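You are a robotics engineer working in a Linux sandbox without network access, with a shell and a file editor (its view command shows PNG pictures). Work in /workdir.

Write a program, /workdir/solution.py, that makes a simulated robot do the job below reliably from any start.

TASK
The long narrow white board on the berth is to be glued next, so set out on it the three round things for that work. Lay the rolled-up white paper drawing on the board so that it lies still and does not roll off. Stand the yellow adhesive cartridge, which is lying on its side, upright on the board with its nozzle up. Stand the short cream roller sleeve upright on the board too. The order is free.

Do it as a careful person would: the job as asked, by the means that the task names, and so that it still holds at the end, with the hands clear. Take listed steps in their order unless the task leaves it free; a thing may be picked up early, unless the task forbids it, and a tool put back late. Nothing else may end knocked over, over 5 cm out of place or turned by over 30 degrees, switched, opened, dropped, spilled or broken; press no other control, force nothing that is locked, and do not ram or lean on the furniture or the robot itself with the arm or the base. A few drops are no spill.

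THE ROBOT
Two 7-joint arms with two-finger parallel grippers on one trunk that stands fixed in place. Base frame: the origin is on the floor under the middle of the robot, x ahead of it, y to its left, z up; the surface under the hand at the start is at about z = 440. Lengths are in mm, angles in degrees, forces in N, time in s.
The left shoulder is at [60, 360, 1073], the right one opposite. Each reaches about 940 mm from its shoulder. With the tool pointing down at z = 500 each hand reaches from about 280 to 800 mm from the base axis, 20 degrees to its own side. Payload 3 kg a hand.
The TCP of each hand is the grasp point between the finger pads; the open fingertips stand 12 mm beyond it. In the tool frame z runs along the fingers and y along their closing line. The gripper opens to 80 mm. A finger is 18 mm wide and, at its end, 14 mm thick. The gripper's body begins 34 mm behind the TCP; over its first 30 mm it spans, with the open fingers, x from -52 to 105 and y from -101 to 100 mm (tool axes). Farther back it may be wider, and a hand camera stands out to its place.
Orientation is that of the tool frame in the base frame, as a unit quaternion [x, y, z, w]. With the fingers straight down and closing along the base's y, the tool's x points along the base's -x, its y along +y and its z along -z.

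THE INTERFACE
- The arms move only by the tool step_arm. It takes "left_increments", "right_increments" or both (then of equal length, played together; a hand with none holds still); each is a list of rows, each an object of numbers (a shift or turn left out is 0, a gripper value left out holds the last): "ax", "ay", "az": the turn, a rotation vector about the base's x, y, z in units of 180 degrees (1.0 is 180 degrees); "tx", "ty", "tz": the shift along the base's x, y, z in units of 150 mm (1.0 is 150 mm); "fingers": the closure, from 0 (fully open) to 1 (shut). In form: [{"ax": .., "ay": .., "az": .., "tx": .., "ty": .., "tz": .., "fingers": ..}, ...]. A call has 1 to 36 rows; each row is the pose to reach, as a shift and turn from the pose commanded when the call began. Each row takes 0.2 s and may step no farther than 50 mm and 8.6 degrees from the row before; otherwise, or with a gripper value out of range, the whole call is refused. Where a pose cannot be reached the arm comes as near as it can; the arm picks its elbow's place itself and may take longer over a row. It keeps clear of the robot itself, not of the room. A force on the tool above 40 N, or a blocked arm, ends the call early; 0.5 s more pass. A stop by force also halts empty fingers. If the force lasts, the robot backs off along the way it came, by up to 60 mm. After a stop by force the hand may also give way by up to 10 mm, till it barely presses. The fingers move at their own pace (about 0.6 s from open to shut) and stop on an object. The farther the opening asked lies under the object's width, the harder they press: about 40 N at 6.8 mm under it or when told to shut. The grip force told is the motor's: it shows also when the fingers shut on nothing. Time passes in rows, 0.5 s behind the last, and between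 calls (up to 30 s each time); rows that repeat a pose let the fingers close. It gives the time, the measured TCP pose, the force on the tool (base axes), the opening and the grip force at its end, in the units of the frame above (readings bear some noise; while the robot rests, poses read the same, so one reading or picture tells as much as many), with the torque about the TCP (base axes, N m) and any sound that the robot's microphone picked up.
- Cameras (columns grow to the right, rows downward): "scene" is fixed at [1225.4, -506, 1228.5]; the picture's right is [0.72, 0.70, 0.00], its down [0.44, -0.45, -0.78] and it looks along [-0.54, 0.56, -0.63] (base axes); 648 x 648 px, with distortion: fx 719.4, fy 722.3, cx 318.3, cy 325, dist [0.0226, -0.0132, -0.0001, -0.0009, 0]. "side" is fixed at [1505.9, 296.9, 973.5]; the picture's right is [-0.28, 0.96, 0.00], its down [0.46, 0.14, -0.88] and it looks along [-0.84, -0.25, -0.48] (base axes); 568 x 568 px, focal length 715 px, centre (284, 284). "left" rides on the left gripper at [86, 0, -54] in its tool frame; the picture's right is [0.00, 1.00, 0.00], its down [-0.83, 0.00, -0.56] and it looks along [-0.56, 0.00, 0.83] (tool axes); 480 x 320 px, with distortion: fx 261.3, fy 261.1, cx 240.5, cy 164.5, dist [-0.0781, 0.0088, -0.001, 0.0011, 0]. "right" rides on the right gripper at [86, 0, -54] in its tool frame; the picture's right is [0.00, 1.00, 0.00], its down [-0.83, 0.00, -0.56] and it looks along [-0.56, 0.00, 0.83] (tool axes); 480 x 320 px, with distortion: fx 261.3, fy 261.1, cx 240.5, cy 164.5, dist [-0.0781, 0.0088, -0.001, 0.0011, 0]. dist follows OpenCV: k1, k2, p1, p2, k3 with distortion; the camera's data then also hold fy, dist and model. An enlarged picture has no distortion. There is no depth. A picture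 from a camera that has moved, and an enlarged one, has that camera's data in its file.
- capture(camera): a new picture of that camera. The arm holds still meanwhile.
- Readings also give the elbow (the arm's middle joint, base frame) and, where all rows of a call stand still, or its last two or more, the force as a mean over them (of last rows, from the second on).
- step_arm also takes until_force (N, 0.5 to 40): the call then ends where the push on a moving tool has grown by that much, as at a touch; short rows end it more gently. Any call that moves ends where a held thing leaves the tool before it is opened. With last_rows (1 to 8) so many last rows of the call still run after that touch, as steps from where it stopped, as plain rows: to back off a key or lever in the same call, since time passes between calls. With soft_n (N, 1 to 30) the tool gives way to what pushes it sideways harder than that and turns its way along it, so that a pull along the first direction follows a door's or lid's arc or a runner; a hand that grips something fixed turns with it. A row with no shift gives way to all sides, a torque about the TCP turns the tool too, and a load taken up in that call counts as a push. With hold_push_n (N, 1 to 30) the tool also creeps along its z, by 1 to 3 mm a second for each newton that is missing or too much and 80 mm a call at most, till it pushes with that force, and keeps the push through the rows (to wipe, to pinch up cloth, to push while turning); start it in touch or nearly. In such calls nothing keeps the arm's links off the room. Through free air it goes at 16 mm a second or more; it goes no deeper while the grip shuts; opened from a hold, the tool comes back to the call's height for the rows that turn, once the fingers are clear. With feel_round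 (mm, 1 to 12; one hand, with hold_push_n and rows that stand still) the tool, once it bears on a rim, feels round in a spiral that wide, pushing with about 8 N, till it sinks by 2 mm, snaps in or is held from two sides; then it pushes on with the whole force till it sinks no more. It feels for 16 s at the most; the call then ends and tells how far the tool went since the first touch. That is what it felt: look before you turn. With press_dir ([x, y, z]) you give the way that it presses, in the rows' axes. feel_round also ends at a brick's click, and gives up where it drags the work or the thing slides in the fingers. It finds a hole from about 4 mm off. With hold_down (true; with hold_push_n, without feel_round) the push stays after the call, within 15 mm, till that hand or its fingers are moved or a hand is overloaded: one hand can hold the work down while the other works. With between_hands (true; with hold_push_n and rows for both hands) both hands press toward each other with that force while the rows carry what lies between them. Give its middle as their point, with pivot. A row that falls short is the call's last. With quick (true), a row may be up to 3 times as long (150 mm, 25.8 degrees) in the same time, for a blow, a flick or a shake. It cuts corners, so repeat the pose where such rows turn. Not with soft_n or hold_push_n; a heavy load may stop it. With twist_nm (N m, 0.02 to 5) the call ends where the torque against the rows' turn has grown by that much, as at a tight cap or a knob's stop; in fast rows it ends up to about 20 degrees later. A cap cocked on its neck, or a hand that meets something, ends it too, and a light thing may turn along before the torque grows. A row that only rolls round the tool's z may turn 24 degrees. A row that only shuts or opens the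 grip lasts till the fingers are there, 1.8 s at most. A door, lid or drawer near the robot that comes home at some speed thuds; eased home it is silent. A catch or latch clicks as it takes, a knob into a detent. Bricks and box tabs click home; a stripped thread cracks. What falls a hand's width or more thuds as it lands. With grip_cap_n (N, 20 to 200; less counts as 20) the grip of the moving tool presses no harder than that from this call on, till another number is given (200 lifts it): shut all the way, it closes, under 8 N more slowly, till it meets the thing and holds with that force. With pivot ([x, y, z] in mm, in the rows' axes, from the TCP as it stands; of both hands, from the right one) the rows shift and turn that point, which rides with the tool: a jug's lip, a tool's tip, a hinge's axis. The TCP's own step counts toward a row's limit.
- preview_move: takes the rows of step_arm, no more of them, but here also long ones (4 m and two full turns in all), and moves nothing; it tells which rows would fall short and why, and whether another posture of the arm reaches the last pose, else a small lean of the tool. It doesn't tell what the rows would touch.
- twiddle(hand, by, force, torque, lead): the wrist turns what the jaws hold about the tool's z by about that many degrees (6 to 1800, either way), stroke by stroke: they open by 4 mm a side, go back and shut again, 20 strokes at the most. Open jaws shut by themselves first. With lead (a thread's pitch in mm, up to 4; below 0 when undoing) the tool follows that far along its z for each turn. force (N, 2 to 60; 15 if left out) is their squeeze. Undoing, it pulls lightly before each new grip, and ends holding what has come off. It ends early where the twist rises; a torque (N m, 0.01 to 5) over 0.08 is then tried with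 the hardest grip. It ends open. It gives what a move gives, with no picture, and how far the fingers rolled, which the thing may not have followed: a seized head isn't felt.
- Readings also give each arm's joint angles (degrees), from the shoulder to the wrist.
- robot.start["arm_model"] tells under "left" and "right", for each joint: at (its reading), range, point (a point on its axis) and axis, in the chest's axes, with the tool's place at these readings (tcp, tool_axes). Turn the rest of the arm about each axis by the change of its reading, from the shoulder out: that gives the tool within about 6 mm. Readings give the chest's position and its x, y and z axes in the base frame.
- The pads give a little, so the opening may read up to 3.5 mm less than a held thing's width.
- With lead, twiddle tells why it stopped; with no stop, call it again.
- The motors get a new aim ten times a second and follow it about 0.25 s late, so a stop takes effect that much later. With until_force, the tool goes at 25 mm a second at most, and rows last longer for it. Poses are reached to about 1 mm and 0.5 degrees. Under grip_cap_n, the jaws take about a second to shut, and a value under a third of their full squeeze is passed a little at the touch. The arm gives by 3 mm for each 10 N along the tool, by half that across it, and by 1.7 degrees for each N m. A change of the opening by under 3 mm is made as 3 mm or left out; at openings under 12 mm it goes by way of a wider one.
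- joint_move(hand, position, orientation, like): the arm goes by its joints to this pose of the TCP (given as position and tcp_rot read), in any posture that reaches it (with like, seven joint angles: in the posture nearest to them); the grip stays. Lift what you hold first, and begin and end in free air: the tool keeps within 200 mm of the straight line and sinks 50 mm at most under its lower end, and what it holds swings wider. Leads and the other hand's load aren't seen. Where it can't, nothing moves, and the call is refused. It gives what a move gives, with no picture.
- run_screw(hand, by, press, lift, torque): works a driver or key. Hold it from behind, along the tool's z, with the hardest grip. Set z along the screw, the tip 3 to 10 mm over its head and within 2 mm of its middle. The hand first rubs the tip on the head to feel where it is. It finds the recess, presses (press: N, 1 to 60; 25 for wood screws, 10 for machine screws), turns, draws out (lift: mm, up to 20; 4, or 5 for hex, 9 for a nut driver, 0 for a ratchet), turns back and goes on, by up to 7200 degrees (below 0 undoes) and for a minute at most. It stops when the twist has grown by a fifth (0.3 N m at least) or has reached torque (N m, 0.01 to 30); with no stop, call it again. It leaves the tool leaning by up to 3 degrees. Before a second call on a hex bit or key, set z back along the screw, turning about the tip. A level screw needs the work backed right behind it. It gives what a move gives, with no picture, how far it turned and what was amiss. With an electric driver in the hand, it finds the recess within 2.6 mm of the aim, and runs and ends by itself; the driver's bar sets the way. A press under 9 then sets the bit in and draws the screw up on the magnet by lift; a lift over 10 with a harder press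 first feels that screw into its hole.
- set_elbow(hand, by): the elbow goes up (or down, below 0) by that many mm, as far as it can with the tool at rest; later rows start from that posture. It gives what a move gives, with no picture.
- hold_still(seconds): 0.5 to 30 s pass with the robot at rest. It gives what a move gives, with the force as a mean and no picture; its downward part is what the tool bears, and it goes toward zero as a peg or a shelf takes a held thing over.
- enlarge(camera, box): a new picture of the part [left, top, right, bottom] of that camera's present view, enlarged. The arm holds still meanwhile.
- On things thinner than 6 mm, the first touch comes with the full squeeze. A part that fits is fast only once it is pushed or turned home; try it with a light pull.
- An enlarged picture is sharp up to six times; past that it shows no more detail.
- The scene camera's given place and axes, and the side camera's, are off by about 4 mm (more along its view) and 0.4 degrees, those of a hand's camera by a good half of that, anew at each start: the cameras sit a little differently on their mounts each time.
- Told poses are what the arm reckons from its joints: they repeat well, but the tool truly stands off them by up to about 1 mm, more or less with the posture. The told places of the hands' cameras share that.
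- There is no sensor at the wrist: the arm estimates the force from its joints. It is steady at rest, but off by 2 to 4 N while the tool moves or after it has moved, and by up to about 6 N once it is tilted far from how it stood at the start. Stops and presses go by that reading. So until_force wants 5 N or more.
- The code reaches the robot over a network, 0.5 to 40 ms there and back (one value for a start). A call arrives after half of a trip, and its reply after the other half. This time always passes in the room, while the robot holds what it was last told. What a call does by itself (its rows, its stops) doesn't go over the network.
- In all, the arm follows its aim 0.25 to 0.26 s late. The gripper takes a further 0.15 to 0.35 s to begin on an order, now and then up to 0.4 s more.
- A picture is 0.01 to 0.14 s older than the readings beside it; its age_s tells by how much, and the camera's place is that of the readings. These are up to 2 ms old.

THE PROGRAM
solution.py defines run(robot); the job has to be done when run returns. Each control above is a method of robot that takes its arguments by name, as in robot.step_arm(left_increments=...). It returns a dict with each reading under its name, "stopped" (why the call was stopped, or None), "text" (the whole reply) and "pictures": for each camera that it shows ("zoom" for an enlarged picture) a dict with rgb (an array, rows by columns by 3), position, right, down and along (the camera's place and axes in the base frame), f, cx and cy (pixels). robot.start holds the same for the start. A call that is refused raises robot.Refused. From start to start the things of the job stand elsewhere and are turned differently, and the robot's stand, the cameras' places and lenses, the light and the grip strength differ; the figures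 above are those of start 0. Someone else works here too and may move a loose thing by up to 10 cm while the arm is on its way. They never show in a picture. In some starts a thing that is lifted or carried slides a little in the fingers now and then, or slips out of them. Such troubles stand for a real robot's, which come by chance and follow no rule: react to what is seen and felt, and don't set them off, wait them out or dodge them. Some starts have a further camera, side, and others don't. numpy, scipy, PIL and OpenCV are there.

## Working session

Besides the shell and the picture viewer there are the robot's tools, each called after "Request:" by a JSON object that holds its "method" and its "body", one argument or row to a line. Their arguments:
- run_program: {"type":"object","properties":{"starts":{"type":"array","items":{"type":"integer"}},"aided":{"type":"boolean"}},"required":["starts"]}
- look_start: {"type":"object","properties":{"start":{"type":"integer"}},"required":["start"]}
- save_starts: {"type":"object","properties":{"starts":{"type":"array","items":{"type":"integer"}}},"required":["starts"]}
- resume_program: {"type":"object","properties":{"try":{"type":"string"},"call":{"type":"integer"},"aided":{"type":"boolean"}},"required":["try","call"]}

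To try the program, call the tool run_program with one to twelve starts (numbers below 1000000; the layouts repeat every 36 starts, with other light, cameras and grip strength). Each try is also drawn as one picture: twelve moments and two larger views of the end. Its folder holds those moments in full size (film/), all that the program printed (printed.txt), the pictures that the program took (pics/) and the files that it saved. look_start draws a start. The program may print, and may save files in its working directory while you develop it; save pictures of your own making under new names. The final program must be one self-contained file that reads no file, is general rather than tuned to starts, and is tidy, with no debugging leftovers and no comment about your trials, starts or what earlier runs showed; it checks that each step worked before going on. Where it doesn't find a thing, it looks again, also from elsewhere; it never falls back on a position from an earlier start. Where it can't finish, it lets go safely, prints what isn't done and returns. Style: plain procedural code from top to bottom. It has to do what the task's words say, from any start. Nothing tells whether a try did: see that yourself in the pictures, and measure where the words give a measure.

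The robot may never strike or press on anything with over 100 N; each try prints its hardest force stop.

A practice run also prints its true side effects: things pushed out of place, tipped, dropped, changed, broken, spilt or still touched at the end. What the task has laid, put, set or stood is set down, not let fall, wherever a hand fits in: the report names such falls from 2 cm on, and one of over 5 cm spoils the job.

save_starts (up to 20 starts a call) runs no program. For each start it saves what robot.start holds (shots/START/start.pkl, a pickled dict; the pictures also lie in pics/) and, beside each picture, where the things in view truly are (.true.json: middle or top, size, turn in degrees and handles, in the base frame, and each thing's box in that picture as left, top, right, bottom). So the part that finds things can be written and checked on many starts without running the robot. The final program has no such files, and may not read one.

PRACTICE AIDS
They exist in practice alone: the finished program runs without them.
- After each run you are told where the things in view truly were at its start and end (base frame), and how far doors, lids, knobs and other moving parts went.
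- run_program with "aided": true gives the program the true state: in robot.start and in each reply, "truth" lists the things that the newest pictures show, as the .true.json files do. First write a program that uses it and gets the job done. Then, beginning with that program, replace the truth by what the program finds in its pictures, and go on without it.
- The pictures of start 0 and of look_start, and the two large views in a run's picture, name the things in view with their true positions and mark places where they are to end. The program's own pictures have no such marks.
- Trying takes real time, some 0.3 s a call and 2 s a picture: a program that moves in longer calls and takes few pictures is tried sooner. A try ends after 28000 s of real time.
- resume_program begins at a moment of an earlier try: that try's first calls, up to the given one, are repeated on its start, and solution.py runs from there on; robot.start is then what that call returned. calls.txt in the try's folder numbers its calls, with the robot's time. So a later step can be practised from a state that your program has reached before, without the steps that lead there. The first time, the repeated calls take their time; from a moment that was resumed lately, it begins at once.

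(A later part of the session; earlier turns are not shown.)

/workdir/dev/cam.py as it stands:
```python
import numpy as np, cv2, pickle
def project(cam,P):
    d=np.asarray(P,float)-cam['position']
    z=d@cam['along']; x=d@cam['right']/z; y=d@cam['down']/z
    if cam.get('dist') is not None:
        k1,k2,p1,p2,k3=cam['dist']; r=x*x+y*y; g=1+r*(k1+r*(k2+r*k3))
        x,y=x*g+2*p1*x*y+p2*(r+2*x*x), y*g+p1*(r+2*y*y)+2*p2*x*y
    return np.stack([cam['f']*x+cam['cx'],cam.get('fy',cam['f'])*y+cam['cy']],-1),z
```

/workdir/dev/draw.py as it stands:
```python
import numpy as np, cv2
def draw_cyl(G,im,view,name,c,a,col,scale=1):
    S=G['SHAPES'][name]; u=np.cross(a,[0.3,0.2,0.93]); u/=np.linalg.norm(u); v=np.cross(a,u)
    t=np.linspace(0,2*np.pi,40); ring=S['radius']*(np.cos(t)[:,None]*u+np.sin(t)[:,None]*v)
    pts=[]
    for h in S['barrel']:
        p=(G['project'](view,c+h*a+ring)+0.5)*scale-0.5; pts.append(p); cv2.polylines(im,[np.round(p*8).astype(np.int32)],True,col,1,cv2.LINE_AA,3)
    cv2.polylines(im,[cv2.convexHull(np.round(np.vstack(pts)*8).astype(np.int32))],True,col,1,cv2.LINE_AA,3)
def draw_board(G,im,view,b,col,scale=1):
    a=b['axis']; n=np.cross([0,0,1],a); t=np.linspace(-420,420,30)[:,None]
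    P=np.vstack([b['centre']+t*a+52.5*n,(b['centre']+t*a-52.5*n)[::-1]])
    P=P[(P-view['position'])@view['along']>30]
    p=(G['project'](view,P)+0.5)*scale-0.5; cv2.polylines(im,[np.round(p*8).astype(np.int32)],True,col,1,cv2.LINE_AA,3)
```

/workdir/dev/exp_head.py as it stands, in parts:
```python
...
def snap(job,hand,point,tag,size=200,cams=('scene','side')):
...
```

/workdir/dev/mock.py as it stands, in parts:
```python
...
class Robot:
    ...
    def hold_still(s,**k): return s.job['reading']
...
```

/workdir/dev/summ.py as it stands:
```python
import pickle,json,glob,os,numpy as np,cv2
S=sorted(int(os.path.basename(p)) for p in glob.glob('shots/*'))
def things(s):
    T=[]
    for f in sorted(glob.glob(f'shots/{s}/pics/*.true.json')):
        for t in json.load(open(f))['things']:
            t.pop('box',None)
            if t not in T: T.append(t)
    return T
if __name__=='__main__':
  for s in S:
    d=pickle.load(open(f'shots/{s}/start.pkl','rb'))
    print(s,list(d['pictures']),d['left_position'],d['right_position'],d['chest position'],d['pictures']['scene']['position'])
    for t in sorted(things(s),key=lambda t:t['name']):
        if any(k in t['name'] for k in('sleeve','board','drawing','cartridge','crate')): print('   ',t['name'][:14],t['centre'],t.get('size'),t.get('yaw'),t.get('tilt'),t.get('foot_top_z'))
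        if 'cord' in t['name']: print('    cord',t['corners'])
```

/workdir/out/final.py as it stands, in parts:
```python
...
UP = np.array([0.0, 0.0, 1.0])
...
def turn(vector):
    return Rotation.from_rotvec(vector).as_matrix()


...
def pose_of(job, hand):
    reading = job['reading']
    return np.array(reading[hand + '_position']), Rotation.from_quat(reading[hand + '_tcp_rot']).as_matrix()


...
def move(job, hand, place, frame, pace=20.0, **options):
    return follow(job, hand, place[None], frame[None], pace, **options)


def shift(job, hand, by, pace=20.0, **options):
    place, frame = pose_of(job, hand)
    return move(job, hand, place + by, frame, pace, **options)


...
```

```bash
cd /workdir && cat src/e_act.py dev/hook.py
```

```text
# ---------------------------------------------------------------- moving

LOOKOUT = dict(left=np.array([380.0, 300.0, 830.0]), right=np.array([420.0, -120.0, 820.0]))
REST = dict(left=np.array([370.0, 330.0, 1000.0]), right=np.array([420.0, -140.0, 950.0]))


def send(job, hand, places, frames, opening=None, **options):
    """One call of step_arm through these poses; True if nothing stopped it."""
    place, frame = pose_of(job, hand)
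    steps = np.hstack([(places - place) / 150, turn_between(frame, frames) / np.pi])
    fingers = {} if opening is None else {'fingers': float(1 - opening / 80)}
    rows = [dict(zip(('tx', 'ty', 'tz', 'ax', 'ay', 'az'), map(float, step)), **fingers) for step in steps]
    job['reading'] = job['robot'].step_arm(**{hand + '_increments': rows}, **options)
    return not job['reading']['stopped']


def follow(job, hand, places, frames, pace=30.0, **options):
    """Go from the present pose through these ones in rows of a given length; True on arrival."""
    place, frame = pose_of(job, hand)
    places, frames = np.vstack([place, places]), np.concatenate([frame[None], frames])
    turns = turn_between(frames[:-1], frames[1:])
    efforts = np.maximum(np.linalg.norm(np.diff(places, axis=0), axis=1) / pace,
                         np.degrees(np.linalg.norm(turns, axis=1)) / min(pace / 4, 7.0)) + 1e-6
    marks = np.r_[0, np.cumsum(efforts)]
    times = np.linspace(0, marks[-1], int(marks[-1]) + 2)[1:]
    leg = np.clip(np.searchsorted(marks, times) - 1, 0, len(turns) - 1)
    share = ((times - marks[leg]) / efforts[leg])[:, None]
    places, frames = places[leg] + share * (places[leg + 1] - places[leg]), turn(share * turns[leg]) @ frames[leg]
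    for part in np.array_split(np.arange(len(times)), len(times) // 25 + 1):
        if not send(job, hand, places[part], frames[part], **options):
            return False
        place, frame = pose_of(job, hand)
        if (np.linalg.norm(place - places[part[-1]]) > 8
                or np.linalg.norm(turn_between(frame, frames[part[-1]])) > np.radians(3)):
            return False
    return True


def move(job, hand, place, frame, pace=20.0, **options):
    return follow(job, hand, place[None], frame[None], pace, **options)


def shift(job, hand, by, pace=20.0, **options):
    place, frame = pose_of(job, hand)
    return move(job, hand, place + by, frame, pace, **options)


def set_fingers(job, hand, opening, **options):
    place, frame = pose_of(job, hand)
    send(job, hand, np.tile(place, (3, 1)), np.tile(frame, (3, 1, 1)), opening, **options)


def travel(job, goals, **options):
    """Go by the best route to the hover of one of these goals; gives that goal, or None."""
    best = None
    for goal in goals:
        if best is None or goal['cost'] + 1.2 < best[0]:
            places, frames, cost = plan_route(job, goal)
            if cost < 8 and (best is None or goal['cost'] + cost < best[0]):
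                best = goal['cost'] + cost, goal, places, frames
    if best is None:
        return None
    _, goal, places, frames = best
    return goal if follow(job, goal['hand'], places[1:], frames[1:], 22.0 if job['held'] else 32.0, **options) else None


def park(job, hand):
    if np.linalg.norm(pose_of(job, hand)[0] - REST[hand]) > 20:
        travel(job, [dict(hand=hand, place=REST[hand], frame=tool_frame(0, 12), hover=0.0, cost=0.0)])


# ---------------------------------------------------------------- looking

def take_views(job, *hands, fixed=True):
    """New pictures from these hands' cameras and from the fixed ones."""
    cameras = [camera for camera in job['robot'].start['pictures'] if camera not in HANDS and fixed]
    return [make_view(job, camera, job['robot'].capture(camera=camera)['pictures'][camera])
            for camera in [*hands, *cameras]]


def look_at(job, point):
    """Aim a hand's camera at a point, from over the known part of the berth; gives the new views."""
    anchors = [pose['centre'] for pose in job['things'].values()] + [board_end(job), job['board']['centre']]
    frames = np.array([tool_frame(yaw, lean) for yaw in range(-90, 91, 30) for lean in range(-15, 46, 15)])
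    goals = []
    for hand in HANDS:
        spots = [np.r_[(LOOKOUT[hand] + share * (anchor - LOOKOUT[hand]))[:2], height]
                 for anchor in anchors for share in (0.0, 0.4, 0.8) for height in (760, 820)]
        places, turned = np.repeat(spots, len(frames), axis=0), np.tile(frames, (len(spots), 1, 1))
        sight = point - places - turned @ [86, 0, -54]
        cost = (8 * (1 - dot(unit(sight), turned @ unit(np.array([-0.42, 0, 0.9]))))
                + (np.linalg.norm(sight, axis=1) / 500) ** 2
                + 0.1 * np.linalg.norm(turn_between(tool_frame(0, 10), turned), axis=1))
        near = np.argsort(cost)[:200]
        cost = cost[near] + pose_cost(job, hand, places[near], turned[near], [0.0])
        best = near[np.argmin(cost)]
        goals.append(dict(hand=hand, place=places[best], frame=turned[best], hover=0.0, cost=cost.min()))
    goal = min(goals, key=lambda goal: goal['cost'])
    park(job, HANDS[goal['hand'] == 'right'])
    travel(job, [goal])
    return take_views(job, goal['hand'], fixed=False)


def board_end(job):
    """A point of the board close to its end at the robot."""
    return job['board']['centre'] - 0.45 * BOARD_LENGTH * job['board']['axis']


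def locate(job, name, views):
    """Bring what is known of a thing up to date with new views; gives its pose if they show it."""
    known = job['things'].get(name)
    found = [search(job, views, name)]
    if known:
        found.append(refine(job, views, name, known['standing'], known['row']))
    found = [pose for pose in found if pose and pose['match'] > SURE]
    if found:
        best = max(found, key=lambda pose: pose['match'] - 0.06 * bool(known and has_moved(known, pose, 20)))
        job['things'][name] = refine(job, views, name, best['standing'], best['row'], 3.0)
        return job['things'][name]
    if known and match(views, name, known['centre'][None], known['axis'][None], prior=0.8)[0] < 0.5:
        del job['things'][name]
    return None


def has_moved(before, after, limit):
    slant = np.linalg.norm(np.cross(before['axis'], after['axis']))
    return max(np.linalg.norm(after['centre'] - before['centre']), slant * SHAPES[after['name']]['half']) > limit


def take_stock(job, views):
    """Fit the board, the things and the room to these views; False if they show no board."""
    board = search(job, views, 'board')
    if board is None or board['match'] < 0.45:
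        return False
    job['board'], job['things'] = board, {}
    for name in SHAPES:
        locate(job, name, views)
    return True


def survey(job):
    """Draw the hands back, find everything roughly, and then look closer; False if there is no board."""
    views = [make_view(job, hand, job['robot'].start['pictures'][hand]) for hand in HANDS]
    for lean in (5, 30, -20):
        for hand in reversed(HANDS):
            move(job, hand, LOOKOUT[hand], tool_frame(0, lean + 15 * (hand == 'right')), 25.0)
        views += take_views(job, *HANDS)
        if take_stock(job, views):
            break
    else:
        return False
    map_room(job, views[2:])
    views = [view for view in views[2:] if view['camera'] in HANDS] + look_at(job, board_end(job))
    if job['things']:
        views += look_at(job, np.mean([pose['centre'] for pose in job['things'].values()], axis=0))
    views += take_views(job)
    take_stock(job, views)
    map_room(job, views)
    return True


def look_for(job, name):
    """Look for a thing round the place where it was last, further and further off, until it shows."""
    board, views = job['board'], take_views(job, *HANDS)
    near = job['last seen'].get(name, (board_end(job) + board['centre']) / 2)
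    across = np.cross(UP, board['axis'])
    for along, side in ((0, 0), (0, -1), (0, 1), (-1, -0.5), (1, -0.5), (-1, -1.5), (1, -1.5), (1, 1)):
        if locate(job, name, views):
            return True
        views += look_at(job, np.r_[(near + 220 * (along * board['axis'] + side * across))[:2], BERTH_Z])
    return locate(job, name, views) is not None


def is_set_out(job, name):
    pose, shape = job['things'].get(name), SHAPES[name]
    if pose is None or pose['standing'] != shape['stands']:
        return False
    ends = pose['centre'] + np.outer([-1, 1], pose['axis']) * shape['half'] * (not shape['stands'])
    along, across = on_board(job['board'], ends)
    return bool(np.abs(along).max() < BOARD_LENGTH / 2 - shape['radius'] * shape['stands']
                and np.abs(across).max() < BOARD_WIDTH / 2 - shape['radius'])


def fit_hold(job, hand):
    """Look how the thing lies between the pads, where it can have swung and slid; gives the match."""
    hold, (place, frame), views = job['held'], pose_of(job, hand), take_views(job, hand, fixed=False)

    def holds(rows):
        swung = turn(rows[:, :1] * [0, 1, 0])
        axes = swung @ hold['axis']
        return swung @ hold['centre'] + rows[:, 1:2] * axes + rows[:, 2:3] * np.cross([0, 1, 0], axes), axes

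    def agreement(rows, fine=None):
        centres, axes = holds(rows)
        centres = centres + rows[:, 3:] * [0, 1, 0]
        return match(views, hold['name'], place + centres @ frame.T, axes @ frame.T, fine)

    row = np.zeros(4)
    for fine, spread in ((None, [0.2, 12, 4, 1.5]), (3.0, [0.06, 4, 3, 1.5]), (1.2, [0.03, 2, 1.5, 0.7])):
        row, _ = minimise(lambda rows: np.abs(rows) @ [0.1, 0.001, 0.002, 0.002] - agreement(rows, fine), row, spread)
    value = agreement(row[None])[0]
    if value > 0.5:
        centres, axes = holds(row[None])
        job['held'] = dict(name=hold['name'], centre=centres[0], axis=axes[0])
    return value


# ---------------------------------------------------------------- picking up and setting down

def still_holds(job, hand):
    least, most = HELD_WIDTH[job['held']['name']]
    return least < opening_of(job, hand) < most


def let_go(job, hand, name):
    """Open by a little, let the thing settle, open further and draw the hand back."""
    job['held'] = None
    if HELD_WIDTH[name][0] < opening_of(job, hand) < HELD_WIDTH[name][1]:
        set_fingers(job, hand, 2 * SHAPES[name]['radius'] + 4)
    set_fingers(job, hand, max(open_for(name), min(opening_of(job, hand) + 6, 80)))
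    shift(job, hand, -RETREAT * pose_of(job, hand)[1][:, 2], 12.0)


def pick_up(job, name):
    """Take a thing, looking at it twice on the way in; gives the hand that holds it, or None."""
    grasps, planned = choose_grasps(job, name), job['things'][name]
    if not grasps:
        return None
    hand = grasps[0]['hand']
    park(job, HANDS[hand == 'right'])
    grasp = travel(job, [grasp for grasp in grasps if grasp['hand'] == hand], opening=open_for(name))
    if grasp is None:
        job['failed grasps'].append((grasps[0]['place'], grasps[0]['frame']))
        return None
    hold, frame = grasp['hold'], grasp['frame']
    for back, limit in ((130, 22), (55, 12)):
        if back < 130:
            move(job, hand, place - back * frame[:, 2], frame, 12.0)
        pose = locate(job, name, take_views(job, hand, fixed=False))
        if pose is None or pose['standing'] != planned['standing'] or has_moved(planned, pose, limit):
            shift(job, hand, (back - 130) * frame[:, 2])
            return None
        planned, sign = pose, np.sign(dot(pose['axis'], frame @ hold['axis']))
        place, frame = aligned(hold, pose['centre'], sign * pose['axis'], frame)
    if not follow(job, hand, place - np.outer([42, 0], frame[:, 2]), np.array([frame, frame]), 5.0, until_force=7):
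        move(job, hand, place, frame, 5.0, until_force=5)
    if np.linalg.norm(pose_of(job, hand)[0] - place) < 6:
        set_fingers(job, hand, 0.0, grip_cap_n=SQUEEZE[name])
        job['held'] = dict(name=name, centre=hold['centre'], axis=sign * hold['axis'])
        if still_holds(job, hand):
            del job['things'][name]
            return hand
    job['failed grasps'].append((place, frame))
    let_go(job, hand, name)
    return None


def touch_down(job, hand, place, frame):
    """Lower the held thing until it bears, at about the given pose; True if it does."""
    for _ in range(3):
        before = pose_of(job, hand)[0][2]
        if move(job, hand, place - 14 * UP, frame, 2.5, until_force=5) or not still_holds(job, hand):
            return False
        height = pose_of(job, hand)[0][2]
        if height < place[2] + 2 or before - height < 1.5:
            break
    return True


def held_pose(job, hand):
    place, frame = pose_of(job, hand)
    return place + frame @ job['held']['centre'], frame @ job['held']['axis']


def put_down(job, hand):
    """Carry the held thing to the board and set it down by touch; True once it is released there."""
    name, goal = job['held']['name'], None
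    shift(job, hand, LIFT * UP, 8.0)
    for _ in range(6):
        if not still_holds(job, hand):
            return False
        fit_hold(job, hand)
        if goal:
            place, frame = aligned(job['held'], goal['centre'], goal['axis'], goal['frame'])
        if not goal or max(np.linalg.norm(place - goal['place']), 90 * np.linalg.norm(turn_between(frame, goal['frame']))) > 18:
            goal = travel(job, choose_placings(job, hand))
            continue
        if move(job, hand, place + 12 * UP, frame, 8.0) and touch_down(job, hand, place, frame):
            fit_hold(job, hand)
            centre, axis = held_pose(job, hand)
            if dot(axis, goal['axis']) > np.cos(np.radians(5)) and centre[2] < goal['centre'][2] + 10:
                row = np.r_[centre[:2], np.arctan2(axis[1], axis[0]), 0.0]
                job['things'][name] = resting_pose(job, name, SHAPES[name]['stands'], row)
                let_go(job, hand, name)
                return True
        if still_holds(job, hand):
            follow(job, hand, place + np.array([12 * UP, goal['hover']]), np.array([frame, frame]), 8.0)
    return False


def set_out(job, name):
    """One attempt at a thing; afterwards the hand is empty."""
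    job['last seen'][name] = job['things'][name]['centre']
    hand = pick_up(job, name)
    if hand is None:
        return
    if not put_down(job, hand):
        if still_holds(job, hand):
            shift(job, hand, -250 * UP, 5.0, until_force=7)
        job['last seen'][name] = pose_of(job, hand)[0]
        let_go(job, hand, name)
    check_things(job)


def check_things(job):
    """Let things come to rest, then see where each of them is."""
    job['reading'] = job['robot'].hold_still(seconds=1.5)
    views = take_views(job, *HANDS)
    for name in SHAPES:
        locate(job, name, views)


def run(robot):
    job = {'robot': robot, 'reading': robot.start, 'arms': {hand: read_arm(robot.start, hand) for hand in HANDS},
           'held': None, 'things': {}, 'last seen': {}, 'prospects': {}, 'failed grasps': []}
    if not survey(job):
        print('Not done: the board was not found, so nothing is set out.')
        return
    for name in job['things']:
        weigh_up(job, name)
    tries, checked = dict.fromkeys(SHAPES, 0), False
    while True:
        waiting = [name for name in SHAPES if not is_set_out(job, name) and tries[name] < 8]
        if waiting:
            name, checked = waiting[0], False
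            tries[name] += 1
            if name in job['things'] or look_for(job, name):
                if not is_set_out(job, name):
                    set_out(job, name)
            else:
                tries[name] += 3
        elif checked:
            break
        else:
            for hand in HANDS:
                park(job, hand)
            check_things(job)
            checked = True
    missing = [name for name in SHAPES if not is_set_out(job, name)]
    print('Not done: ' + ', '.join(missing) + ' not set out on the board.' if missing else 'All three are set out.')


# ======================= development hook (not part of the final program)
import pickle as _pk, time as _tm
_LOG = dict(views=[], events=[])
_T0 = _tm.time()
def _r(x, n=0):
    return np.round(np.asarray(x, float), n).tolist() if n else np.round(np.asarray(x, float)).astype(int).tolist()
def _ps(p):
    if not p: return str(p)
    return f"{p['name']}{'^' if p.get('standing') else '_'} {_r(p['centre'])} ax{_r(p['axis'],2)} m{p.get('match',0):.2f}"
def _say(job, *a):
    print(f"[{job['reading']['t']:.0f}|{_tm.time()-_T0:.0f}]", *a)
def _wrap(name, after):
    f = globals()[name]
    def g(*a, **k):
        r = f(*a, **k); after(r, *a, **k); return r
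    globals()[name] = g
def _mv(v, job, camera, picture):
    v['id'] = len(_LOG['views'])
    rd = {k: x for k, x in job['reading'].items() if k not in ('pictures', 'text', 'truth')}
    _LOG['views'].append(dict(camera=camera, picture=dict(picture), reading=rd, held=job['held'], truth=job.get('truth')))
def _ids(views): return [v['id'] for v in views]
def _ev(kind, job, **k):
    _LOG['events'].append(dict(kind=kind, t=job['reading']['t'], board=job.get('board'), things=dict(job['things']), held=job['held'], cord=job.get('cord'), **k))
def _loc(r, job, name, views):
    _say(job, 'locate', name, _ids(views), _ps(r), '' if r or name not in job['things'] else 'kept'); _ev('locate', job, name=name, views=_ids(views), result=r)
def _stock(r, job, views):
    _say(job, 'stock', r, _ps(job.get('board')))
def _room(r, job, views):
    _say(job, 'cord', _r(job['cord'][[8, 68]]) if len(job['cord']) else None); _ev('stock', job, views=_ids(views))
def _fh(r, job, hand):
    views = [dict(id=len(_LOG['views']) - 1)]
    h = job['held']; _say(job, 'hold', _ids(views), f'm{r:.2f}', _r(h['centre'], 1), 'ang %.1f' % np.degrees(np.arctan2(h['axis'][0], h['axis'][2]))); _ev('hold', job, hand=hand, views=_ids(views))
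def _send(r, job, hand, places, frames, opening=None, **o):
    d = job['reading']; p, F = pose_of(job, hand)
    _say(job, ' send', hand[0], len(places), _r(p), 'z', _r(F[:, 2], 1), 'e%.0f' % np.linalg.norm(p - places[-1]), 'q', _r(d[hand + '_joint angles']), 'w', d[hand + '_gripper_width'], 'F', _r(d[hand + '_contact_force']), (d['stopped'] or '')[:90], *[(k, v) for k, v in d.items() if ('sound' in k or 'heard' in k) and v])
def _gs(r, job, name):
    _say(job, 'grasps', name, [(g['hand'][0], float(round(g['cost'], 2)), _r(g['hold']['centre']), _r(g['frame'][:, 2], 1), _r(g['frame'][:, 0], 1)) for g in r[:2]])
def _pl(r, job, hand):
    _say(job, 'placings', [(float(round(g['cost'], 2)), _r(on_board(job['board'], g['centre'])[0]), _r(g['frame'][:, 2], 1), _r(g['frame'][:, 0], 1)) for g in r[:2]])
def _rt(r, job, goal):
    hand, place = goal['hand'], goal['place'] + goal['hover']
    _say(job, ' route', hand[0], _r(place), 'cost %.2f' % r[2], 'top', _r(r[0][:, 2].max()))
for _n, _f in (('make_view', _mv), ('locate', _loc), ('take_stock', _stock), ('map_room', _room), ('fit_hold', _fh), ('send', _send), ('choose_grasps', _gs), ('choose_placings', _pl), ('plan_route', _rt)):
    _wrap(_n, _f)
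_run = run
def run(robot):
    import traceback
    _LOG['start'] = {k: v for k, v in robot.start.items() if k != 'pictures'}
    try:
        _run(robot)
    except Exception:
        traceback.print_exc(file=__import__('sys').stdout)
    finally:
        for v in _LOG['views']:
            v['picture']['rgb'] = cv2.imencode('.png', np.ascontiguousarray(v['picture']['rgb']))[1]
        _pk.dump(_LOG, open('log.pkl', 'wb'))
        print(' ' * 3000)
```

Request:
{"method": "resume_program", "body": {
  "try": "011_start17",
  "call": 20
}}

```text
start 17: the program ran to its end; ended at 94 s after 42 calls; force stops 0; side effects: plan joinery is still touched; picture: runs/012_start17/film.png
truly, at the start (base frame, mm): roller sleeve middle [677.0, 59.0, 490.0], turned 26.0 degrees; lining board middle [650.0, 186.0, 473.0], turned -86.0 degrees; rolled joinery drawing middle [510.0, -143.0, 464.0], turned 31.0 degrees; bonding adhesive cartridge middle [488.0, 20.0, 463.0], turned -108.0 degrees; work light cord middle [557.0, 75.0, 795.0]; oak wedge middle [560.0, 390.0, 454.0], turned -103.0 degrees; brass tee middle [483.0, 389.0, 459.0], turned -95.0 degrees; parts crate middle [430.0, 445.0, 502.0], turned -87.0 degrees; brass hinge middle [560.0, 505.0, 447.0], turned -79.0 degrees; bronze union middle [590.0, 555.0, 469.0], turned -90.0 degrees; door catch middle [475.0, 505.0, 455.0], turned -99.0 degrees; oak wedge middle [390.0, 390.0, 454.0], turned -99.0 degrees; lining board middle [670.0, 198.0, 451.0], turned -88.0 degrees; deck cleat middle [390.0, 505.0, 460.0], turned -87.0 degrees; brass elbow middle [310.0, 385.0, 460.0], turned -89.0 degrees; drawing sheet middle [900.0, -40.0, 440.0], its own corners [[818.0, 122.0, 440.0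], [720.0, -63.0, 440.0], [982.0, -203.0, 440.0], [1080.0, -17.0, 440.0]], 100% lying open
truly, at the end (base frame, mm): roller sleeve middle [677.0, 59.0, 490.0], turned 26.0 degrees; lining board middle [650.0, 186.0, 473.0], turned -86.0 degrees; rolled joinery drawing middle [508.0, -145.0, 702.0], turned 30.0 degrees; bonding adhesive cartridge middle [488.0, 20.0, 464.0], turned -108.0 degrees; work light cord middle [559.0, 93.0, 851.0]; small clamp middle [298.0, -14.0, 449.0], turned -80.0 degrees; work light plug middle [350.0, -450.0, 482.0], turned 0.0 degrees
```

```bash
cd /workdir && ls runs | tail -5 && cat runs/012_start17/printed.txt | head -30 && ls runs/012_start17
```

```text
011_start0
011_start13
011_start17
011_start43
012_start17
up45 [ 477. -162.  505.] w 30.2 g 19.1 F [0.7, -1.2, -2.4] 
up90 [ 477. -163.  550.] w 30.2 g 19.2 F [1.0, 1.2, -1.2] 
up135 [ 477. -162.  595.] w 30.2 g 18.4 F [0.7, -0.8, -2.8] 
up180 [ 477. -162.  640.] w 30.2 g 18.9 F [2.1, -1.5, -1.7] 
up225 [ 477. -162.  685.] w 30.2 g 19.0 F [1.4, 0.0, -3.8] 
tilt9 [ 477. -163.  686.] w 30.2 g 19.3 F [-0.5, -3.3, 0.7] 
tilt18 [ 477. -162.  685.] w 30.2 g 19.1 F [1.2, -1.7, 0.9] 
tilt27 [ 477. -162.  686.] w 30.2 g 18.7 F [2.1, -0.6, -1.5] 
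tilt36 [ 478. -162.  686.] w 30.2 g 18.7 F [2.3, -1.6, -1.2] 
tilt45 [ 478. -162.  687.] w 30.2 g 19.0 F [2.1, -1.2, -0.5] 
                                                                                                                                                                                                                                                                                                                                                                                                                                                                                                                                                                                                                                                                                                                                                                                                                                                                                                                                                                                                                                                                                                                                                                                                                                                                                                                                                                                                                                                                                                                                                                                                                                                                                                                                                                                                                                                                                                                                                                                                                                                                                                                                                                                                                                                                                                                                                                    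                                                                                                                                                                                                                                                                                                                                                                                                                                                                                                                                                                                                                                                                                                                                                    
calls.txt
film
film.png
pics
printed.txt
sheet.png
solution.py
```

View /workdir/runs/012_start17/sheet.png

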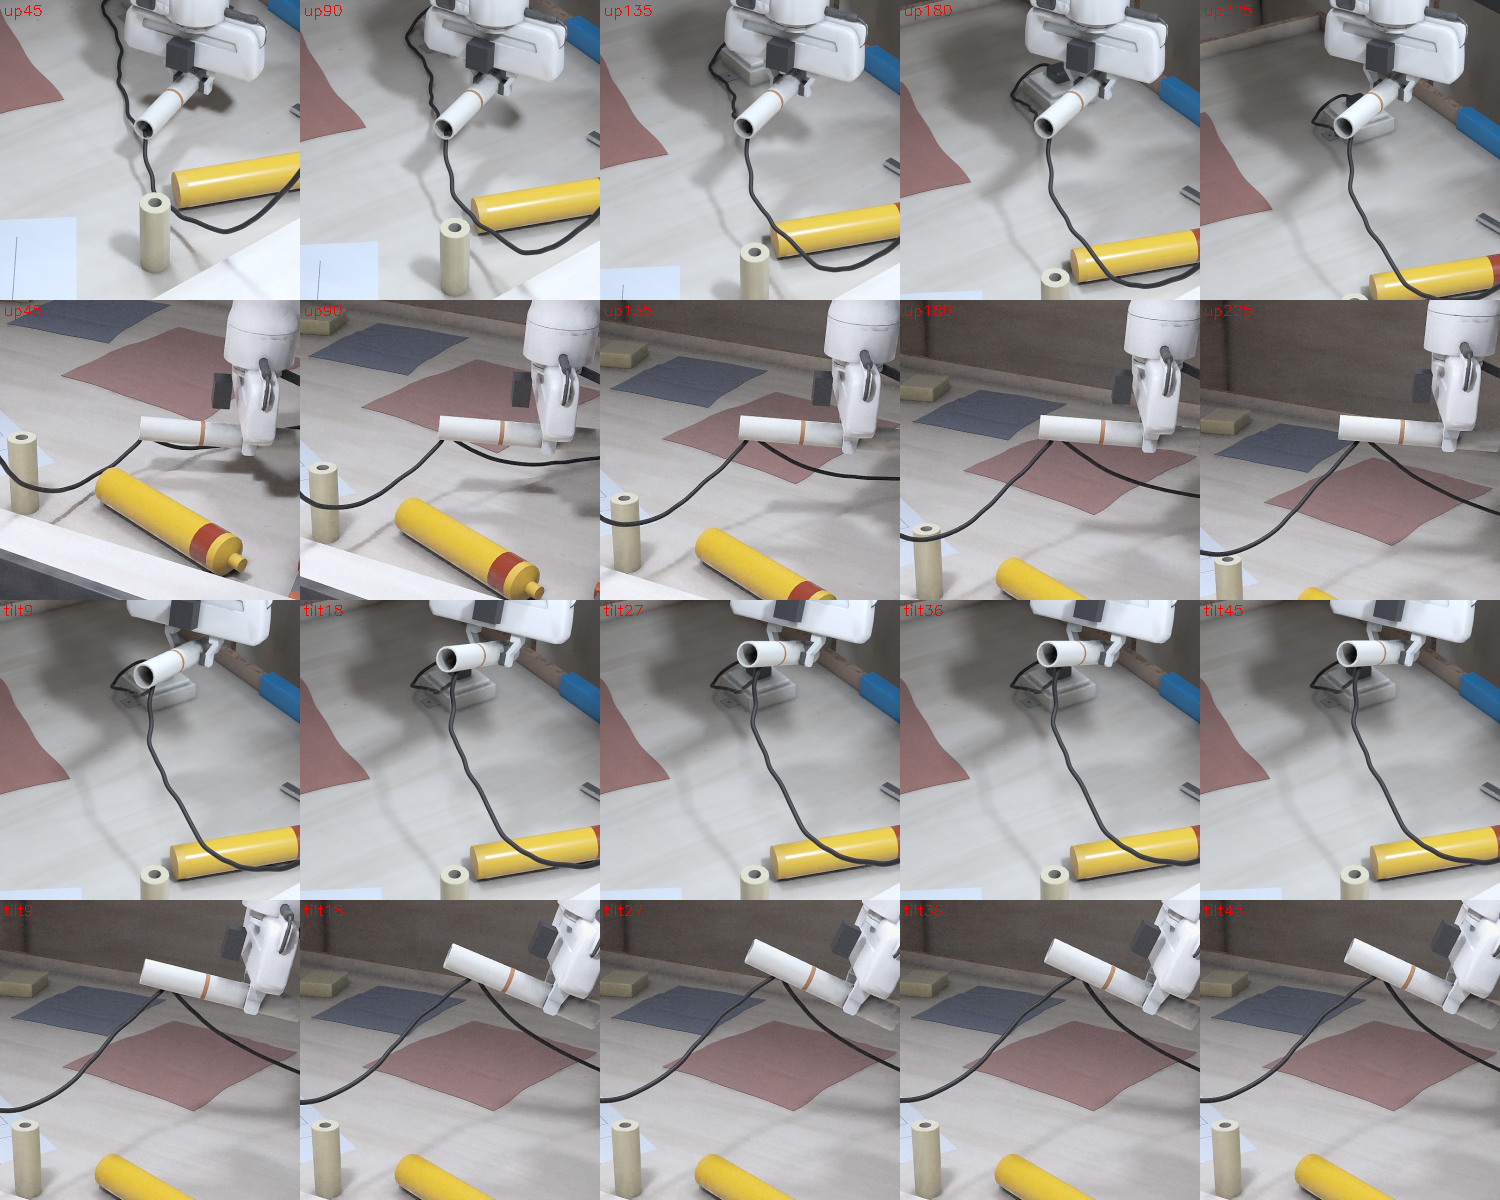

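```bash
cd /workdir && cat > dev/exp1.py <<'EOF'
def run(robot):
    job=dict(robot=robot,reading=robot.start,held=None); h='right'; p,F=pose_of(job,h); e=p-130*F[:,0]
    shift(job,h,30*UP,6.0); job['reading']=robot.hold_still(seconds=0.6); snap(job,h,e+40*UP,'up30')
    for k in range(9):
        q,G=pose_of(job,h); a=np.radians(7*(k+1))
        move(job,h,np.r_[q[:2],p[2]+30+165*np.sin(a)],turn(np.radians(7)*G[:,1])@G,12.0); job['reading']=robot.hold_still(seconds=0.6); snap(job,h,e+60*UP,f'tilt{7*k+7}')
    print(' '*3000)
EOF
cat out/final.py dev/exp_head.py dev/exp1.py > solution.py
```

```text
(no output)
```

Request:
{"method": "resume_program", "body": {
  "try": "011_start17",
  "call": 20
}}

```text
start 17: the program ran to its end; ended at 90 s after 42 calls; force stops 0; side effects: plan joinery is still touched; picture: runs/013_start17/film.png
truly, at the start (base frame, mm): roller sleeve middle [677.0, 59.0, 490.0], turned 26.0 degrees; lining board middle [650.0, 186.0, 473.0], turned -86.0 degrees; rolled joinery drawing middle [510.0, -143.0, 464.0], turned 31.0 degrees; bonding adhesive cartridge middle [488.0, 20.0, 463.0], turned -108.0 degrees; work light cord middle [557.0, 75.0, 795.0]; oak wedge middle [560.0, 390.0, 454.0], turned -103.0 degrees; brass tee middle [483.0, 389.0, 459.0], turned -95.0 degrees; parts crate middle [430.0, 445.0, 502.0], turned -87.0 degrees; brass hinge middle [560.0, 505.0, 447.0], turned -79.0 degrees; bronze union middle [590.0, 555.0, 469.0], turned -90.0 degrees; door catch middle [475.0, 505.0, 455.0], turned -99.0 degrees; oak wedge middle [390.0, 390.0, 454.0], turned -99.0 degrees; lining board middle [670.0, 198.0, 451.0], turned -88.0 degrees; deck cleat middle [390.0, 505.0, 460.0],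 turned -87.0 degrees; brass elbow middle [310.0, 385.0, 460.0], turned -89.0 degrees; drawing sheet middle [900.0, -40.0, 440.0], its own corners [[818.0, 122.0, 440.0], [720.0, -63.0, 440.0], [982.0, -203.0, 440.0], [1080.0, -17.0, 440.0]], 100% lying open
truly, at the end (base frame, mm): roller sleeve middle [677.0, 59.0, 490.0], turned 26.0 degrees; lining board middle [650.0, 186.0, 473.0], turned -86.0 degrees; rolled joinery drawing middle [495.0, -153.0, 604.0], turned 30.0 degrees; bonding adhesive cartridge middle [485.0, 11.0, 464.0], turned -108.0 degrees; work light cord middle [553.0, 76.0, 797.0]; small clamp middle [298.0, -14.0, 449.0], turned -80.0 degrees; work light plug middle [350.0, -450.0, 482.0], turned 0.0 degrees; lining board middle [670.0, 198.0, 451.0], turned -88.0 degrees
```

```bash
cd /workdir && cut -c1-150 runs/013_start17/printed.txt | head -12
```

```text
up30 [ 476. -162.  490.] w 30.2 g 19.1 F [-0.3, 1.5, -0.9] 
tilt7 [ 477. -163.  511.] w 30.2 g 19.0 F [1.5, -0.9, -2.2] 
tilt14 [ 477. -163.  530.] w 30.2 g 19.2 F [1.5, -0.8, -2.4] 
tilt21 [ 477. -162.  550.] w 30.2 g 18.9 F [1.3, -0.5, -2.6] 
tilt28 [ 478. -162.  568.] w 30.2 g 19.0 F [0.7, 0.0, -1.1] 
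tilt35 [ 477. -162.  585.] w 30.2 g 19.3 F [0.0, 1.2, -3.3] 
tilt42 [ 477. -162.  601.] w 30.2 g 18.7 F [0.3, 1.9, 0.1] 
tilt49 [ 477. -162.  615.] w 30.2 g 18.9 F [0.2, -0.4, 1.0] 
tilt56 [ 478. -162.  627.] w 30.2 g 19.0 F [1.3, 0.4, -2.8] 
tilt63 [ 478. -162.  637.] w 30.2 g 18.9 F [0.1, 0.0, -3.0] 
                                                                                                                                                      
```

View /workdir/runs/013_start17/sheet.png

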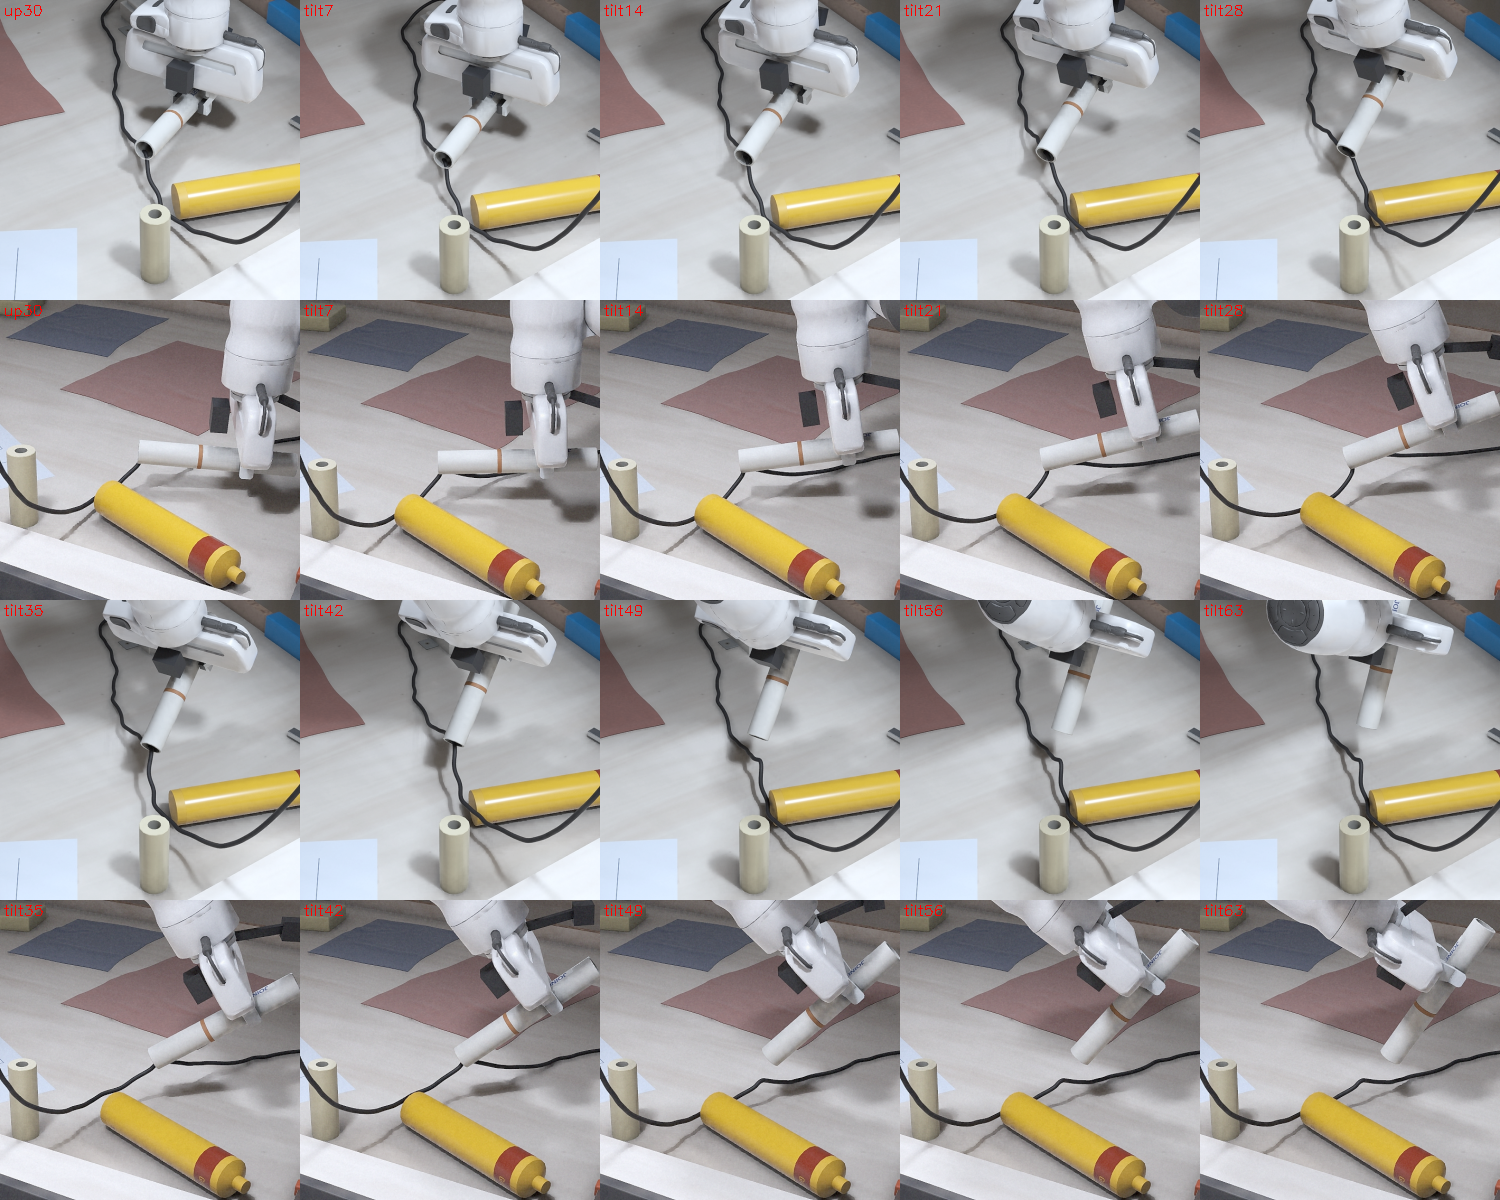

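```bash
cd /workdir
ls runs; ls shots | tr '\n' ' '; ls shots/0 shots/0/pics 2>/dev/null; cat dev/lg.py dev/data.py dev/mock.py
```

```text
002_start1
005_start0
006_start17
006_start49
006_start9
007_start16
008_start1
009_start0
009_start11
009_start13
009_start14
009_start17
009_start32
009_start34
009_start43
009_start7
009_start9
010_start0
010_start13
010_start17
010_start43
011_start0
011_start13
011_start17
011_start43
012_start17
013_start17
0 1 10 11 12 13 14 15 16 17 18 19 2 21 22 23 25 26 27 28 3 30 31 32 33 34 35 36 4 43 49 5 56 6 60 7 8 9 shots/0:
pics
start.pkl

shots/0/pics:
000_left.json
000_left.png
000_left.true.json
000_right.json
000_right.png
000_right.true.json
000_scene.json
000_scene.png
000_scene.true.json
000_side.json
000_side.png
000_side.true.json
import sys,pickle,glob,json,time,re; sys.path.insert(0,'/workdir/dev')
import os; os.chdir('/workdir')
exec(''.join(open(f).read() for f in sorted(glob.glob('/workdir/src/*.py'))))
import draw
from data import load,S as SHOTS
def getrun(r):
    p=sorted(glob.glob(f'/workdir/runs/{r}*' if '_' in str(r) else f'/workdir/runs/*_start{r}'))[-1]
    if '_' in str(r) and os.path.isdir(f'/workdir/runs/{r}'): p=f'/workdir/runs/{r}'
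    L=pickle.load(open(p+'/log.pkl','rb')); L['path']=p; L['s']=int(re.findall(r'start(\d+)',p)[0])
    L['arms']={h:read_arm(L['start'],h) for h in HANDS}; return L
def getview(L,i):
    v=L['views'][i]; pic=dict(v['picture']); pic['rgb']=cv2.imdecode(pic['rgb'],1)
    w=make_view(dict(reading=v['reading'],arms=L['arms'],held=v['held']),v['camera'],pic); w['id']=i; return w
def getjob(L,e,i=None):
    i=e['views'][0] if i is None else i
    return dict(reading=L['views'][i]['reading'],arms=L['arms'],board=e['board'],things=dict(e['things']),held=e['held'],prospects={})
def truth(L): return load(L['s']%36)[1]
def overlay(L,i,e,job=None):
    v=getview(L,i); im=v['rgb'].copy(); G=globals()
    if e.get('board'): draw.draw_board(G,im,v,e['board'],(0,200,255))
    for p in e['things'].values(): draw.draw_cyl(G,im,v,p['name'],p['centre'],p['axis'],(255,0,0))
    if e.get('held') and e.get('hand'):
        p,F=pose_of(dict(reading=L['views'][i]['reading']),e['hand']); h=e['held']; draw.draw_cyl(G,im,v,h['name'],p+F@h['centre'],F@h['axis'],(0,255,0))
    if e.get('cord') is not None and len(e['cord']):
        for p in project(v,e['cord'][::4]): cv2.circle(im,(int(p[0]),int(p[1])),1,(255,0,255),-1)
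    cv2.putText(im,f"{L['s']}:{i} {e['kind']}",(5,20),0,0.6,(255,0,0),2)
    return im
def sheet(ims,name='out/a.png',cols=3,w=480,h=320):
    out=[]
    for im in ims:
        k=min(w/im.shape[1],h/im.shape[0]); r=cv2.resize(im,None,fx=k,fy=k,interpolation=cv2.INTER_AREA); c=np.zeros((h,w,3),np.uint8); c[:r.shape[0],:r.shape[1]]=r[:h,:w]; out.append(c)
    while len(out)%cols: out.append(out[0]*0)
    cv2.imwrite(name,np.vstack([np.hstack(out[i:i+cols]) for i in range(0,len(out),cols)])[...,::-1])
if __name__=='__main__':
    ims=[]
    for arg in sys.argv[1:]:
        r,ids=arg.split(':'); L=getrun(r)
        for i in map(int,ids.split(',')):
            es=[e for e in L['events'] if i in e['views']]
            ims.append(overlay(L,i,es[-1] if es else dict(kind='',things={})))
    sheet(ims)
import sys; sys.path.insert(0,'/workdir/dev')
from summ import *
from cam import project
def truthpose(T):
    o={}
    for t in T:
        n=t['name']; 
        if 'yaw' not in t: continue
        c=np.array(t['centre']); a=np.radians(t['yaw'])
        if 'sleeve' in n: o['sleeve']=(c,np.array([0,0,1.]))
        if 'rolled' in n: o['roll']=(c,np.array([np.cos(a),np.sin(a),0]))
        if 'cartridge' in n: o['cartridge']=(c,np.array([np.sin(a),-np.cos(a),0]))
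        if 'board' in n and c[2]>465: o['board']=(c+[0,0,11],np.array([-np.sin(a),np.cos(a),0]))
    return o
def load(s):
    d=pickle.load(open(f'/workdir/shots/{s}/start.pkl','rb')); return d,truthpose(things(s))
"""Kinematic mock: real survey (room maps), true things of any layout, no pictures."""
import sys; sys.path.insert(0,'/workdir/dev')
import os; os.environ['OPENBLAS_NUM_THREADS']='1'
import lg
from lg import *
G=vars(lg)
SURVEYS={(650,186):['009_start0','009_start17'],(700,136):['009_start7','009_start43','009_start11','009_start9'],(399,591):['009_start13'],(700,186):['009_start14'],(650,136):['009_start32','009_start34']}
class Robot:
    def __init__(s,job,boxes): s.job=job; s.gaps={}; s.boxes=boxes; s.rows=0; s.thing=None; s.margin=99; s.start=dict(pictures={}); s.short=0
    def hold_still(s,**k): return s.job['reading']
    def step_arm(s,**k):
        job=s.job; hand='left' if 'left_increments' in k else 'right'; arm=job['arms'][hand]; r=dict(job['reading']); r['stopped']=None
        p0,F0=pose_of(job,hand); q=joints_of(job,hand)[None]
        for row in k[hand+'_increments']:
            p=p0+150*np.array([row[c] for c in('tx','ty','tz')]); F=turn(np.pi*np.array([row[c] for c in('ax','ay','az')]))@F0
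            for _ in range(5): q,e=joint_step(arm,q,p,F); q=np.clip(q,*arm['range'].T)
            s.short=max(s.short,e[0]); s.margin=min(s.margin,np.degrees(np.minimum(q-arm['range'][:,0],arm['range'][:,1]-q).min()))
            tp,tF,_,_=forward(arm,q); s.rows+=1
            if 'fingers' in row: r[hand+'_gripper_width']=max(80*(1-row['fingers']),2*SHAPES[s.thing]['radius']-2 if s.thing else 0)
            r[hand+'_position']=tp[0].tolist(); r[hand+'_tcp_rot']=Rotation.from_matrix(tF[0]).as_quat().tolist(); r[hand+'_joint angles']=np.degrees(q[0]).tolist()
            j=dict(job,reading=r); c,R=whole_arm_balls(j,hand)
            if job['held']:
                hc,ha=held_pose(j,hand); tc,tR=thing_balls(job['held']['name'],hc,ha)
                if (ground_gap(job['board'],tc)-tR).min()>20 or on_board(job['board'],hc)[1]>-40: c,R=np.vstack([c,tc]),np.r_[R,tR]
            g=dict(cord=(np.linalg.norm(c[:,None]-job['cord'],axis=2).min(1)-R-3).min())
            for n,t in job['things'].items():
                if n!=s.thing: g['things']=min(g.get('things',999),(thing_gap(t,c)-R).min())
            al,ac=on_board(s.tb,c)
            for n,(a0,a1,c0,c1,z) in s.boxes.items(): g[n]=(box_gap(np.abs(al-(a0+a1)/2)-(a1-a0)/2,np.abs(ac-(c0+c1)/2)-(c1-c0)/2,c[:,2]-z)-R).min()
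            for n,v in g.items():
                if v<s.gaps.get(n,(999,))[0]: s.gaps[n]=(v,s.thing and s.thing[0]+('+' if job['held'] else '-'))
            if k.get('until_force')==5 and job['held'] and hc[2]<=goal_centres(job,s.thing,0.)[2]+0.5: r['stopped']='touch'; break
        return r
def trial(s,verbose=False,mod=None):
    T=load(s)[1]; bc=tuple(np.round(T['board'][0][:2]).astype(int)); key=bc if bc in SURVEYS else (bc[0],136)
    own=[n for n in SURVEYS[key] if n.endswith(f'start{s}')]
    L=getrun(own[0] if own else SURVEYS[key][s%len(SURVEYS[key])]); e=[e for e in L['events'] if e['kind']=='stock'][-1]
    job=getjob(L,e); job['reading']=L['end']; job.update({'last seen':{},'failed grasps':[]})
    b=job['board']=dict(job['board']); b['axis']=b['axis']*np.sign(b['axis']@b['centre'])
    map_room(job,[getview(L,i) for i in e['views']])
    d=np.r_[np.array(bc)-key,0]; b['centre']=b['centre']+d; job['cord']=job['cord']+d
    for g in('cord grid','clutter grid'): job[g]=np.roll(job[g],int(d[1]/10),axis=1)
    def tp(k): c,a=T[k]; return resting_pose(job,k,k=='sleeve',np.r_[c[:2],np.arctan2(a[1],a[0]),0.])
    job['things']={k:tp(k) for k in SHAPES}
    if mod: mod(job)
    R=job['robot']=Robot(job,dict(crate=(-385,-15,122,400,565),rail=(-515,-485,-540,500,500),clamp=(-420,-310,-250,-90,460),socket=(-390,-290,-665,-565,503))); R.tb=dict(centre=T['board'][0],axis=T['board'][1])
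    G['take_views']=lambda *a,**k:[]; G['locate']=lambda job,name,views:job['things'].get(name); G['fit_hold']=lambda *a:1
    out=[]; t0=time.time()
    def spy(n,f):
        o=G.setdefault('_o_'+n,G[n])
        def g(*a,**k): r=o(*a,**k); f(r,*a); return r
        G[n]=g
    rd=lambda v:np.round(v,1).tolist()
    spy('plan_route',lambda r,job,goal:out.append(f'r{r[2]:.1f}'))
    spy('choose_grasps',lambda r,job,name:out.append(f"| {name[0].upper()} {r[0]['hand'][0]}{r[0]['cost']:.1f}"+(f" h{rd(r[0]['hold']['centre'])} z{rd(r[0]['frame'][:,2])} x{rd(r[0]['frame'][:,0])}" if verbose else '') if r else f'| {name} none'))
    spy('choose_placings',lambda r,job,hand:out.append(f"@{on_board(job['board'],r[0]['centre'])[0]:.0f} {r[0]['cost']:.1f}"+(f" z{rd(r[0]['frame'][:,2])} x{rd(r[0]['frame'][:,0])}" if verbose else '') if r else '@none'))
    for name in job['things']: weigh_up(job,name)
    for name in SHAPES:
        for _ in range(2):
            if name in job['things'] and not is_set_out(job,name): R.thing=name; G['set_out'](job,name)
    R.thing=None
    for h in HANDS: park(job,h)
    print(f'{s:2d}',''.join('Y' if is_set_out(job,k) else 'n' for k in SHAPES),*out,'||',*[f'{k[:4]}{v[0]:.0f}{v[1]}' for k,v in R.gaps.items() if v[0]<25],f'mg{R.margin:.0f} sh{R.short:.0f} rows{R.rows} {time.time()-t0:.0f}s',flush=True)
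    return job
if __name__=='__main__':
    for s in sys.argv[2:]: trial(int(s),sys.argv[1]=='v')
```

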